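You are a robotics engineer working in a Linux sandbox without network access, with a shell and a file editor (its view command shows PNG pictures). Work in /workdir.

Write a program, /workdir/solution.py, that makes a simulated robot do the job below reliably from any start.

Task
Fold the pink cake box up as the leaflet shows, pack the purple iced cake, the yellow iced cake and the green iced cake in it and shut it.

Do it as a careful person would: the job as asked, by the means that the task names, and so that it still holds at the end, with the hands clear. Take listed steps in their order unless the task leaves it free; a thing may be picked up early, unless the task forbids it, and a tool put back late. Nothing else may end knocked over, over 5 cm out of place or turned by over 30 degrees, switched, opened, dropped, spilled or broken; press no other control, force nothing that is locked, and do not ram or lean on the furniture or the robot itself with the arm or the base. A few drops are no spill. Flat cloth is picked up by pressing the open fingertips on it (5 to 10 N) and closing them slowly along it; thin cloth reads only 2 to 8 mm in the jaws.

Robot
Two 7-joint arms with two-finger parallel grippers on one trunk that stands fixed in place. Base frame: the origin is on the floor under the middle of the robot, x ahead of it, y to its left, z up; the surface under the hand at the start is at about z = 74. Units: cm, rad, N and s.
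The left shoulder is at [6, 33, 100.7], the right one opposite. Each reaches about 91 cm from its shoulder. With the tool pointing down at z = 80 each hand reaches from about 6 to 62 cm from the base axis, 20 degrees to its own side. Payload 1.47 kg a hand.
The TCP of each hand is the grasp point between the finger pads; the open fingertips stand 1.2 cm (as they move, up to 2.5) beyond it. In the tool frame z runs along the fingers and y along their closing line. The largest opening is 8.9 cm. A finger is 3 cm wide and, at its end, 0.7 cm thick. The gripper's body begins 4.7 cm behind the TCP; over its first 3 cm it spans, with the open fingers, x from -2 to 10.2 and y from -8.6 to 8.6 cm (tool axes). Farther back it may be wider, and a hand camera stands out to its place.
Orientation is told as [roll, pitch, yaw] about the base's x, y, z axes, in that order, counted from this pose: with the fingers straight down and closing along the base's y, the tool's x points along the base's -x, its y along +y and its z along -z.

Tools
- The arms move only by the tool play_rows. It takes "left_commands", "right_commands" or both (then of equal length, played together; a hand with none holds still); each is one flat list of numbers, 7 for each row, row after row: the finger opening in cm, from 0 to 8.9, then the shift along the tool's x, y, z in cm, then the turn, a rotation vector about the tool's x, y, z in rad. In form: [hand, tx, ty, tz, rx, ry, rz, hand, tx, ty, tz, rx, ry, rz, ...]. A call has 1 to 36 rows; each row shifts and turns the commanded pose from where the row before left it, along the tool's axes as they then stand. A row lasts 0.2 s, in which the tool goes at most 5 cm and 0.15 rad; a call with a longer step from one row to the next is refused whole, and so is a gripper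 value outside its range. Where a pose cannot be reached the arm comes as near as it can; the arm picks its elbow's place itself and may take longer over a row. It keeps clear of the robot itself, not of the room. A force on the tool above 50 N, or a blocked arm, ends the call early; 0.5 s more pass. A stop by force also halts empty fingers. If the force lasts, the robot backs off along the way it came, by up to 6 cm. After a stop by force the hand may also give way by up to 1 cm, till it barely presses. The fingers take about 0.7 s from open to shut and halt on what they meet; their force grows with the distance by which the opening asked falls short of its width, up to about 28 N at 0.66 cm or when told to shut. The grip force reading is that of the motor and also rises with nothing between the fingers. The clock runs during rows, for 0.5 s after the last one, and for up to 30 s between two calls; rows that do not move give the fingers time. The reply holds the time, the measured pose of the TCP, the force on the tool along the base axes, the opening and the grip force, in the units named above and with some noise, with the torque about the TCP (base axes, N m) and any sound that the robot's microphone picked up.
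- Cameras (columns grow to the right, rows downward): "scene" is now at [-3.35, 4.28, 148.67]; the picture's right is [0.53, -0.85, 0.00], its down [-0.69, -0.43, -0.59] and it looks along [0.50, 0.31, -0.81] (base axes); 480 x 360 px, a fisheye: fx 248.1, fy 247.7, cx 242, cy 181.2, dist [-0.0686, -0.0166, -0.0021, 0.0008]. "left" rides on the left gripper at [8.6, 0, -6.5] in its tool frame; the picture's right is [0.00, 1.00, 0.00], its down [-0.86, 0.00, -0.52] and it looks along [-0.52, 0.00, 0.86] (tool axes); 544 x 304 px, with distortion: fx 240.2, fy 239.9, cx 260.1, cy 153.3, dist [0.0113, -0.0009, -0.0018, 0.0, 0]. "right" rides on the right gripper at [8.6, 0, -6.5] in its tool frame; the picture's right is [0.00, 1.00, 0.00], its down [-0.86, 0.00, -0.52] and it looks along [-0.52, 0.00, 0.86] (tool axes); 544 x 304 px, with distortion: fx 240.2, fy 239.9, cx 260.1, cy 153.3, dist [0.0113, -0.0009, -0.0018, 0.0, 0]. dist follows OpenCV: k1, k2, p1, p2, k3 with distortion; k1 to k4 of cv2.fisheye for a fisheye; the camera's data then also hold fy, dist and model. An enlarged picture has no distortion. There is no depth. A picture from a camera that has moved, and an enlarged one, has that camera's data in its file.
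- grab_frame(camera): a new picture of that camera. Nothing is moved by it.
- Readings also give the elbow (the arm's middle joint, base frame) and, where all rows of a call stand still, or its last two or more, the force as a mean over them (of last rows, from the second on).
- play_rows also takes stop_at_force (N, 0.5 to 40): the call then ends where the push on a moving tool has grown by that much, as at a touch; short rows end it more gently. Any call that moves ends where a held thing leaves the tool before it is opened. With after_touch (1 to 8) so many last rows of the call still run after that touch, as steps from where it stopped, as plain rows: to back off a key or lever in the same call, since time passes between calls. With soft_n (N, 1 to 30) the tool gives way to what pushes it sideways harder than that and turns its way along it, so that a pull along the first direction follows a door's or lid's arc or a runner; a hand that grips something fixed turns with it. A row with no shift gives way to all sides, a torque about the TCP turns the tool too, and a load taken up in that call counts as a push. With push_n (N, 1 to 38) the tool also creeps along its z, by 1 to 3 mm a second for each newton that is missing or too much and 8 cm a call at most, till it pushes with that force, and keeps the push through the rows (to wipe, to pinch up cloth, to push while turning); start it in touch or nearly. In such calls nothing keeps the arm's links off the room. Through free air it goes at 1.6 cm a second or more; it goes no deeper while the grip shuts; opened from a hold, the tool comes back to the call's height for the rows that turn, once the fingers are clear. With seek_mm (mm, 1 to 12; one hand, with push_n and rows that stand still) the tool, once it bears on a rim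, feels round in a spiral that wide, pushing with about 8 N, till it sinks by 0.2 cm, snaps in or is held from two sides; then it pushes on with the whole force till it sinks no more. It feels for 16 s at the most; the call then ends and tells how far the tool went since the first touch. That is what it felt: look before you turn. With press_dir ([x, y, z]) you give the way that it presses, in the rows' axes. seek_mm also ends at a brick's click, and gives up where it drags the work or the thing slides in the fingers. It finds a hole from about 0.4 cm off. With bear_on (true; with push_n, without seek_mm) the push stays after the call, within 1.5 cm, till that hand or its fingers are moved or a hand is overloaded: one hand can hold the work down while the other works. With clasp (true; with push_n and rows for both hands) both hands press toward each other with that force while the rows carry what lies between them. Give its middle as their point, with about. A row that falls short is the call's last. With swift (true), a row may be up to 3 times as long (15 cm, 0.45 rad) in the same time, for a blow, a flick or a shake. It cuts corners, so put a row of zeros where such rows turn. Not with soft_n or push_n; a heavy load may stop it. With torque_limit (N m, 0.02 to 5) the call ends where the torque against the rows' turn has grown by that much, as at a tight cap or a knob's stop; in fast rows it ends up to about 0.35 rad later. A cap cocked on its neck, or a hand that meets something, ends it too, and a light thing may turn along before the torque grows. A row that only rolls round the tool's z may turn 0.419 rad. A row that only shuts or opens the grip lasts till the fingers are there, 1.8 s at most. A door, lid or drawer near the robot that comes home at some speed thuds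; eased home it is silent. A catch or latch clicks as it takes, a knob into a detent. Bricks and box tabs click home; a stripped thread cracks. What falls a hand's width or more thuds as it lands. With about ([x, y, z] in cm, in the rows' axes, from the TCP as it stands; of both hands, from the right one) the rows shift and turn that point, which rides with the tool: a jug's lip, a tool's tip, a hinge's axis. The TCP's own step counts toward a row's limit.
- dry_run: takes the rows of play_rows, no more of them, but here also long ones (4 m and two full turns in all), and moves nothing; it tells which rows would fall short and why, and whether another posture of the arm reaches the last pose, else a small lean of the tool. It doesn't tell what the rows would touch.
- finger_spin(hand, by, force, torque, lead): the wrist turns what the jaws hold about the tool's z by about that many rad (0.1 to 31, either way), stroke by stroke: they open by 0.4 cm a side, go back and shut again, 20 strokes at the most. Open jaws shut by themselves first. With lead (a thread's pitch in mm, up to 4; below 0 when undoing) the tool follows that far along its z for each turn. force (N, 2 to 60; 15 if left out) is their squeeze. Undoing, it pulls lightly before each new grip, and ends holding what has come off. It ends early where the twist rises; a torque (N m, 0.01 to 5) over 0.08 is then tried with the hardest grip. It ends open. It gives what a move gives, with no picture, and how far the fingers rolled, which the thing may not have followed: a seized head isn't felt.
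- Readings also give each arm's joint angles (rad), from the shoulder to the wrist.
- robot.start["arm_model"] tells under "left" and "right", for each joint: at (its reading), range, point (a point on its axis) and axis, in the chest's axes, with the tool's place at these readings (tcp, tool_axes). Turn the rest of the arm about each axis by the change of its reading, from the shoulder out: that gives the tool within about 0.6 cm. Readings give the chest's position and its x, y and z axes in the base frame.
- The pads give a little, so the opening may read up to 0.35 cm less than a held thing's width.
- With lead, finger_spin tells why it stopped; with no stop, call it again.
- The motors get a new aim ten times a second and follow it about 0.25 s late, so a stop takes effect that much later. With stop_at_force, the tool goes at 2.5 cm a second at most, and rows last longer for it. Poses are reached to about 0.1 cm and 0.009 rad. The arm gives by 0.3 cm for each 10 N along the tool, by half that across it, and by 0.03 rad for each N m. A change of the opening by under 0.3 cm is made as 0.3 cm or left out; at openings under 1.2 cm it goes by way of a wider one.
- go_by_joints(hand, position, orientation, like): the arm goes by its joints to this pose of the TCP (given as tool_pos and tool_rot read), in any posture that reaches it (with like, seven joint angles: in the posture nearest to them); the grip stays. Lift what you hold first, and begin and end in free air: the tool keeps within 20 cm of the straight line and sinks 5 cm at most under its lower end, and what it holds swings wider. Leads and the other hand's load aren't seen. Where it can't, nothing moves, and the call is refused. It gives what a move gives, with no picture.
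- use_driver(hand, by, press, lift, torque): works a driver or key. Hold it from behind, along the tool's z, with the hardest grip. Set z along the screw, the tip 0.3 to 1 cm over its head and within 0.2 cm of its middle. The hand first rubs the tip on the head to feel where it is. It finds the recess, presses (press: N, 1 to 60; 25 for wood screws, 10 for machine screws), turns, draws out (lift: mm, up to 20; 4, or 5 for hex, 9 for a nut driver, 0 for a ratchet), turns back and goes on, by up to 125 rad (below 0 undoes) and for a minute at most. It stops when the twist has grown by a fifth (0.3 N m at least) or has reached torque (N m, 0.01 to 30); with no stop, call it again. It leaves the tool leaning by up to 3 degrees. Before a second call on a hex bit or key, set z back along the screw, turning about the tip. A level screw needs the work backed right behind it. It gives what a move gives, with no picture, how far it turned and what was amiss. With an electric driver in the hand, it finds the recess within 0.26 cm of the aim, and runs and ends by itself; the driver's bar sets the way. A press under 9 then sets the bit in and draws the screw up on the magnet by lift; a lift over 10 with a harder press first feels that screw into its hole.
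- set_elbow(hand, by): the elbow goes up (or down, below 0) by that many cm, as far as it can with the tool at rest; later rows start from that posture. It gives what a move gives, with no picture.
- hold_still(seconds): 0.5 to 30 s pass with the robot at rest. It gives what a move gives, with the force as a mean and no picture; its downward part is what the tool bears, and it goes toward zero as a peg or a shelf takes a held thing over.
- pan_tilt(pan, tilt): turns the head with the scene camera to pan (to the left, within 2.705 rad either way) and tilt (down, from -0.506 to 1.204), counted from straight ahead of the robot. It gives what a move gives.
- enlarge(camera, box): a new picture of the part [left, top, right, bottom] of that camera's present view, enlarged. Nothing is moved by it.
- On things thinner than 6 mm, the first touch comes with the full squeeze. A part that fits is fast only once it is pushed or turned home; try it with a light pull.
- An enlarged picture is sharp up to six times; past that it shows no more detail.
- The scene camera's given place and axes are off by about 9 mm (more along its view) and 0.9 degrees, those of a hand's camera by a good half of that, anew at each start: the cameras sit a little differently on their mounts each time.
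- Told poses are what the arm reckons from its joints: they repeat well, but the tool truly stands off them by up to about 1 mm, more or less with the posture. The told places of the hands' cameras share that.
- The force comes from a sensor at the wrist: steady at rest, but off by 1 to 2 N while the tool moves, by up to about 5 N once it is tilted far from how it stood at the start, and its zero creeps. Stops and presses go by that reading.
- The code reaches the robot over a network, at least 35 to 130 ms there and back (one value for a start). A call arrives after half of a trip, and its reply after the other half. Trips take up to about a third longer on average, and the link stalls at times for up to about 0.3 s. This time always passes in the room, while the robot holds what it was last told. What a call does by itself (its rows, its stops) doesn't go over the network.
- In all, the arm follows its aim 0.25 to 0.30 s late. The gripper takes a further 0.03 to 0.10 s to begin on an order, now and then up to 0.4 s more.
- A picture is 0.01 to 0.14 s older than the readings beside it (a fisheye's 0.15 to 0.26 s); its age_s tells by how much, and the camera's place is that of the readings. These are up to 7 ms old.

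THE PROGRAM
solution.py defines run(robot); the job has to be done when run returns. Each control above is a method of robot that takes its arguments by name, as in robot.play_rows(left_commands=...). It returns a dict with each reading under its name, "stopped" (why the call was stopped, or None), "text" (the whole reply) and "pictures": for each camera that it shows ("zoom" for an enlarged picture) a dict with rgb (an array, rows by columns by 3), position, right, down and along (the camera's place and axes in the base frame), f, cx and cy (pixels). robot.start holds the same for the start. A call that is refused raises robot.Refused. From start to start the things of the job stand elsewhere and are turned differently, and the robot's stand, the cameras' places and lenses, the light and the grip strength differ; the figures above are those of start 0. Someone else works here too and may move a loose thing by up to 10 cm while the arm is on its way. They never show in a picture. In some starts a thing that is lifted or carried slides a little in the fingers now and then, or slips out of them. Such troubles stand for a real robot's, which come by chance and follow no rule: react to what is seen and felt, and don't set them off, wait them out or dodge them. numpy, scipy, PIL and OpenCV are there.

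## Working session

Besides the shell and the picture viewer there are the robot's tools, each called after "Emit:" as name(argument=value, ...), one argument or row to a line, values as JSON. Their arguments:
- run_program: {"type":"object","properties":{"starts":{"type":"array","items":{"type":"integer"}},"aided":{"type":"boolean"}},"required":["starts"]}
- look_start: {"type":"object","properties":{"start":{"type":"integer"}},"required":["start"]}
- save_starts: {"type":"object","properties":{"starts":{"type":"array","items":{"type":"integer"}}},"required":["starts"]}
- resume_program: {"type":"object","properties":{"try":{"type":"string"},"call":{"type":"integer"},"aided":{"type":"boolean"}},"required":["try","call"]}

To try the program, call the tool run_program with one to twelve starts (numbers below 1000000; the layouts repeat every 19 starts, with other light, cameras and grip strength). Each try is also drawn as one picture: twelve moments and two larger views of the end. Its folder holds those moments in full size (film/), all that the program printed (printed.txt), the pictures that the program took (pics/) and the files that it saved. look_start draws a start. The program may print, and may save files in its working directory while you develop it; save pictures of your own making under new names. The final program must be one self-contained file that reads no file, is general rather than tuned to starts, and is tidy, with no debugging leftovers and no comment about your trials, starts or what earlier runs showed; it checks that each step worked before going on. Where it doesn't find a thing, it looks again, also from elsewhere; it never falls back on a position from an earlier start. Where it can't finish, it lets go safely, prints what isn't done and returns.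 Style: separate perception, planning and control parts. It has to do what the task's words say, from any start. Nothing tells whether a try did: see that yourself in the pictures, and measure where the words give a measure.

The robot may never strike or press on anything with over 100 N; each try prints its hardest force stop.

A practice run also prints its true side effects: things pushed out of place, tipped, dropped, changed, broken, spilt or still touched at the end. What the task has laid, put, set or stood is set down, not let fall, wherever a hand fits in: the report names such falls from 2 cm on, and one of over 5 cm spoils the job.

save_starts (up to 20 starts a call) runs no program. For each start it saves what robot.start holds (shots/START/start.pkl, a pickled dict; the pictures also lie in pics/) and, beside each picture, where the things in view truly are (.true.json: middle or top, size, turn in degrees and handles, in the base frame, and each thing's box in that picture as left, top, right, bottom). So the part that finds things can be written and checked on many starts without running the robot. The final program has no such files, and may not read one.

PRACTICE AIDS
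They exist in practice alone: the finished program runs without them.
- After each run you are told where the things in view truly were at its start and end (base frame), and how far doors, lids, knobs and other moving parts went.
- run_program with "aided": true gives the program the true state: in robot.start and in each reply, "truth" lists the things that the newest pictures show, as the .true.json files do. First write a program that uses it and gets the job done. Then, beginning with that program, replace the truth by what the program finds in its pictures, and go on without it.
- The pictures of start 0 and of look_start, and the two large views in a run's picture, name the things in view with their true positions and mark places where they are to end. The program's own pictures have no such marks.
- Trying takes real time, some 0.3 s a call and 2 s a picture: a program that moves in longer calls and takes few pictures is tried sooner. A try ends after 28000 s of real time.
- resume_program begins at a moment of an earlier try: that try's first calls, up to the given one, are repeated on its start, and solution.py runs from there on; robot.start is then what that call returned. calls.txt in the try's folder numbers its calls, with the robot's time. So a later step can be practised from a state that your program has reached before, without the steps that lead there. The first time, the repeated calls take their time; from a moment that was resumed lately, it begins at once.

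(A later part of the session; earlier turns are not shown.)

Emit:
resume_program(
  try="087_start1029",
  call=595,
  aided=true,
)

```text
start 1029: the program ran to its end; ended at 1021 s after 4 calls; force stops 1, the hardest at 50 N; side effects: yellow iced cake was let fall 3 cm into its place; picture: runs/088_start1029/film.png
truly, at the start (base frame, cm): pink cake box middle [37.8, 22.3, 74.1], turned -92.0 degrees; purple iced cake middle [35.2, 43.3, 75.2], turned -156.0 degrees; pink cake box inside top [38.0, 22.3, 74.3], turned -92.0 degrees; yellow iced cake middle [54.7, 37.8, 75.2], turned -178.0 degrees; green iced cake middle [42.2, 3.4, 75.2], turned -53.0 degrees; pink cake box right back ear middle [46.1, 11.2, 74.1], turned to 0.0 degrees (shut 90.0, open 0.0); pink cake box left front ear middle [29.1, 33.4, 74.1], turned to -0.0 degrees (shut 90.0, open 0.0); pink cake box right side middle [37.4, 11.5, 74.1], turned to 0.0 degrees (shut 90.0, open 0.0); pink cake box right lid wing middle [54.8, 11.8, 74.1], turned to 0.0 degrees (shut 90.0, open 0.0); pink cake box left side middle [38.2, 33.1, 74.1], turned to 0.0 degrees (shut 90.0, open 0.0); pink cake box back wall middle [46.6, 21.9, 74.1], turned to -0.0 degrees (shut 90.0, open 0.0); pink cake box right front ear middle [28.4, 11.8, 74.1], turned to -0.0 degrees (shut 90.0, open 0.0); pink cake box left back ear middle [46.9, 32.7, 74.1], turned to 0.0 degrees (shut 90.0, open 0.0); pink cake box lid middle [54.9, 21.6, 74.1], turned to -0.0 degrees (shut 90.0, open 0.0); pink cake box front wall middle [29.0, 22.6, 74.1], turned to -0.0 degrees (shut 90.0, open 0.0); pink cake box wall top middle [26.5, 22.7, 74.1], turned to -0.0 degrees (shut 90.0, open 0.0)
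truly, at the end (base frame, cm): pink cake box middle [47.1, 7.6, 74.1], turned -3.0 degrees; purple iced cake middle [42.0, 7.0, 75.5], turned -92.0 degrees; pink cake box inside top [47.1, 7.8, 74.3], turned -3.0 degrees; yellow iced cake middle [54.6, 40.9, 75.2], turned -178.0 degrees; green iced cake middle [37.5, -15.7, 75.2], turned -53.0 degrees; pink cake box inner wall middle [46.7, -0.5, 78.9], turned to 49.6 degrees (shut 90.0, open 0.0); pink cake box front wall middle [46.7, -0.7, 75.6], turned to 40.7 degrees (shut 90.0, open 0.0); pink cake box left front ear middle [40.9, 1.4, 76.3], turned to 87.1 degrees (shut 90.0, open 0.0); pink cake box right front ear middle [52.7, 0.9, 76.3], turned to 86.9 degrees (shut 90.0, open 0.0); pink cake box left side middle [38.5, 8.0, 76.3], turned to 90.7 degrees (shut 90.0, open 0.0); pink cake box right side middle [55.7, 7.2, 76.3], turned to 90.6 degrees (shut 90.0, open 0.0); pink cake box wall top middle [46.6, -2.3, 77.3], turned to 53.1 degrees (shut 90.0, open 0.0); pink cake box left back ear middle [41.2, 14.4, 76.3], turned to 85.0 degrees (shut 90.0, open 0.0); pink cake box right back ear middle [53.6, 13.8, 76.3], turned to 85.4 degrees (shut 90.0, open 0.0); pink cake box back wall middle [47.5, 16.4, 74.4], turned to 6.9 degrees (shut 90.0, open 0.0); pink cake box lid middle [47.9, 24.6, 75.9], turned to 4.4 degrees (shut 90.0, open 0.0)
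truly, parts that move: pink cake box right back ear turns from 90 (shut) to 0 (open) degrees: 0 at the start, -70.3 to 145.7 on the way, 85.4 at the end; pink cake box left front ear turns from 90 (shut) to 0 (open) degrees: -0 at the start, -72.8 to 148.8 on the way, 87.1 at the end; pink cake box right side turns from 90 (shut) to 0 (open) degrees: 0 at the start, -0.1 to 158.1 on the way, 90.6 at the end; pink cake box right lid wing turns from 90 (shut) to 0 (open) degrees: 0 at the start, 0 to 156.8 on the way, 93 at the end; pink cake box left side turns from 90 (shut) to 0 (open) degrees: 0 at the start, -0.1 to 158.8 on the way, 90.7 at the end; pink cake box back wall turns from 90 (shut) to 0 (open) degrees: -0 at the start, -0.3 to 12.2 on the way, 6.9 at the end; pink cake box right front ear turns from 90 (shut) to 0 (open) degrees: -0 at the start, -70.4 to 146.1 on the way, 86.9 at the end; pink cake box left back ear turns from 90 (shut) to 0 (open) degrees: 0 at the start, -72.8 to 144.1 on the way, 85 at the end
: [17.3, 13.3, 0.3], 'yaw': -3.0, 'tilt': 0, 'foot_top_z': [74.0, 74.3]}
    {'name': 'purple iced cake', 'centre': [42.0, 7.0, 75.5], 'size': [5.9, 4.3, 2.5], 'yaw': -92.0, 'tilt': 0, 'foot_top_z': [74.3, 76.8]}
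    {'name': 'yellow iced cake', 'centre': [54.6, 40.9, 75.2], 'size': [5.9, 4.3, 2.5], 'yaw': -178.0, 'tilt': 0, 'foot_top_z': [74.0, 76.5]}
    {'name': 'pink cake box right side', 'centre': [55.7, 7.2, 76.3], 'moves': 'turns', 'axis': [-0.05, -1.0, 0.0], 'pivot': [55.7, 7.2, 74.1], 'now': 90.6, 'shut_open': [90.0, 0.0]}
None None None None None None None
    {'name': 'pink cake box', 'centre': [47.1, 7.6, 74.1], 'size': [17.3, 13.3, 0.3], 'yaw': -3.0, 'tilt': 0, 'foot_top_z': [74.0, 74.3]}
    {'name': 'purple iced cake', 'centre': [42.0, 7.0, 75.5], 'size': [5.9, 4.3, 2.5], 'yaw': -92.0, 'tilt': 0, 'foot_top_z': [74.3, 76.8]}
    {'name': 'yellow iced cake', 'centre': [54.6, 40.9, 75.2], 'size': [5.9, 4.3, 2.5], 'yaw': -178.0, 'tilt': 0, 'foot_top_z': [74.0, 76.5]}
    {'name': 'pink cake box right side', 'centre': [55.7, 7.2, 76.3], 'moves': 'turns', 'axis': [-0.05, -1.0, 0.0], 'pivot': [55.7, 7.2, 74.1], 'now': 90.6, 'shut_open': [90.0, 0.0]}
None None None None None None None
    {'name': 'pink cake box', 'centre': [47.1, 7.6, 74.1], 'size': [17.3, 13.3, 0.3], 'yaw': -3.0, 'tilt': 0, 'foot_top_z': [74.0, 74.3]}
    {'name': 'purple iced cake', 'centre': [42.0, 7.0, 75.5], 'size': [5.9, 4.3, 2.5], 'yaw': -92.0, 'tilt': 0, 'foot_top_z': [74.3, 76.8]}
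    {'name': 'yellow iced cake', 'centre': [54.6, 40.9, 75.2], 'size': [5.9, 4.3, 2.5], 'yaw': -178.0, 'tilt': 0, 'foot_top_z': [74.0, 76.5]}
    {'name': 'pink cake box right side', 'centre': [55.7, 7.2, 76.3], 'moves': 'turns', 'axis': [-0.05, -1.0, 0.0], 'pivot': [55.7, 7.2, 74.1], 'now': 90.6, 'shut_open': [90.0, 0.0]}
1020.7 None [46.97, 7.2, 81.96] [-0.002, -0.002, 3.086] 5.36 0.1 [0.4, -1.1, -1.3]
    {'name': 'pink cake box', 'centre': [47.1, 7.6, 74.1], 'size': [17.3, 13.3, 0.3], 'yaw': -3.0, 'tilt': 0, 'foot_top_z': [74.0, 74.3]}
    {'name': 'purple iced cake', 'centre': [42.0, 7.0, 75.5], 'size': [5.9, 4.3, 2.5], 'yaw': -92.0, 'tilt': 0, 'foot_top_z': [74.3, 76.8]}
    {'name': 'yellow iced cake', 'centre': [54.6, 40.9, 75.2], 'size': [5.9, 4.3, 2.5], 'yaw': -178.0, 'tilt': 0, 'foot_top_z': [74.0, 76.5]}
    {'name': 'pink cake box right side', 'centre': [55.7, 7.2, 76.3], 'moves': 'turns', 'axis': [-0.05, -1.0, 0.0], 'pivot': [55.7, 7.2, 74.1], 'now': 90.6, 'shut_open': [90.0, 0.0]}
```

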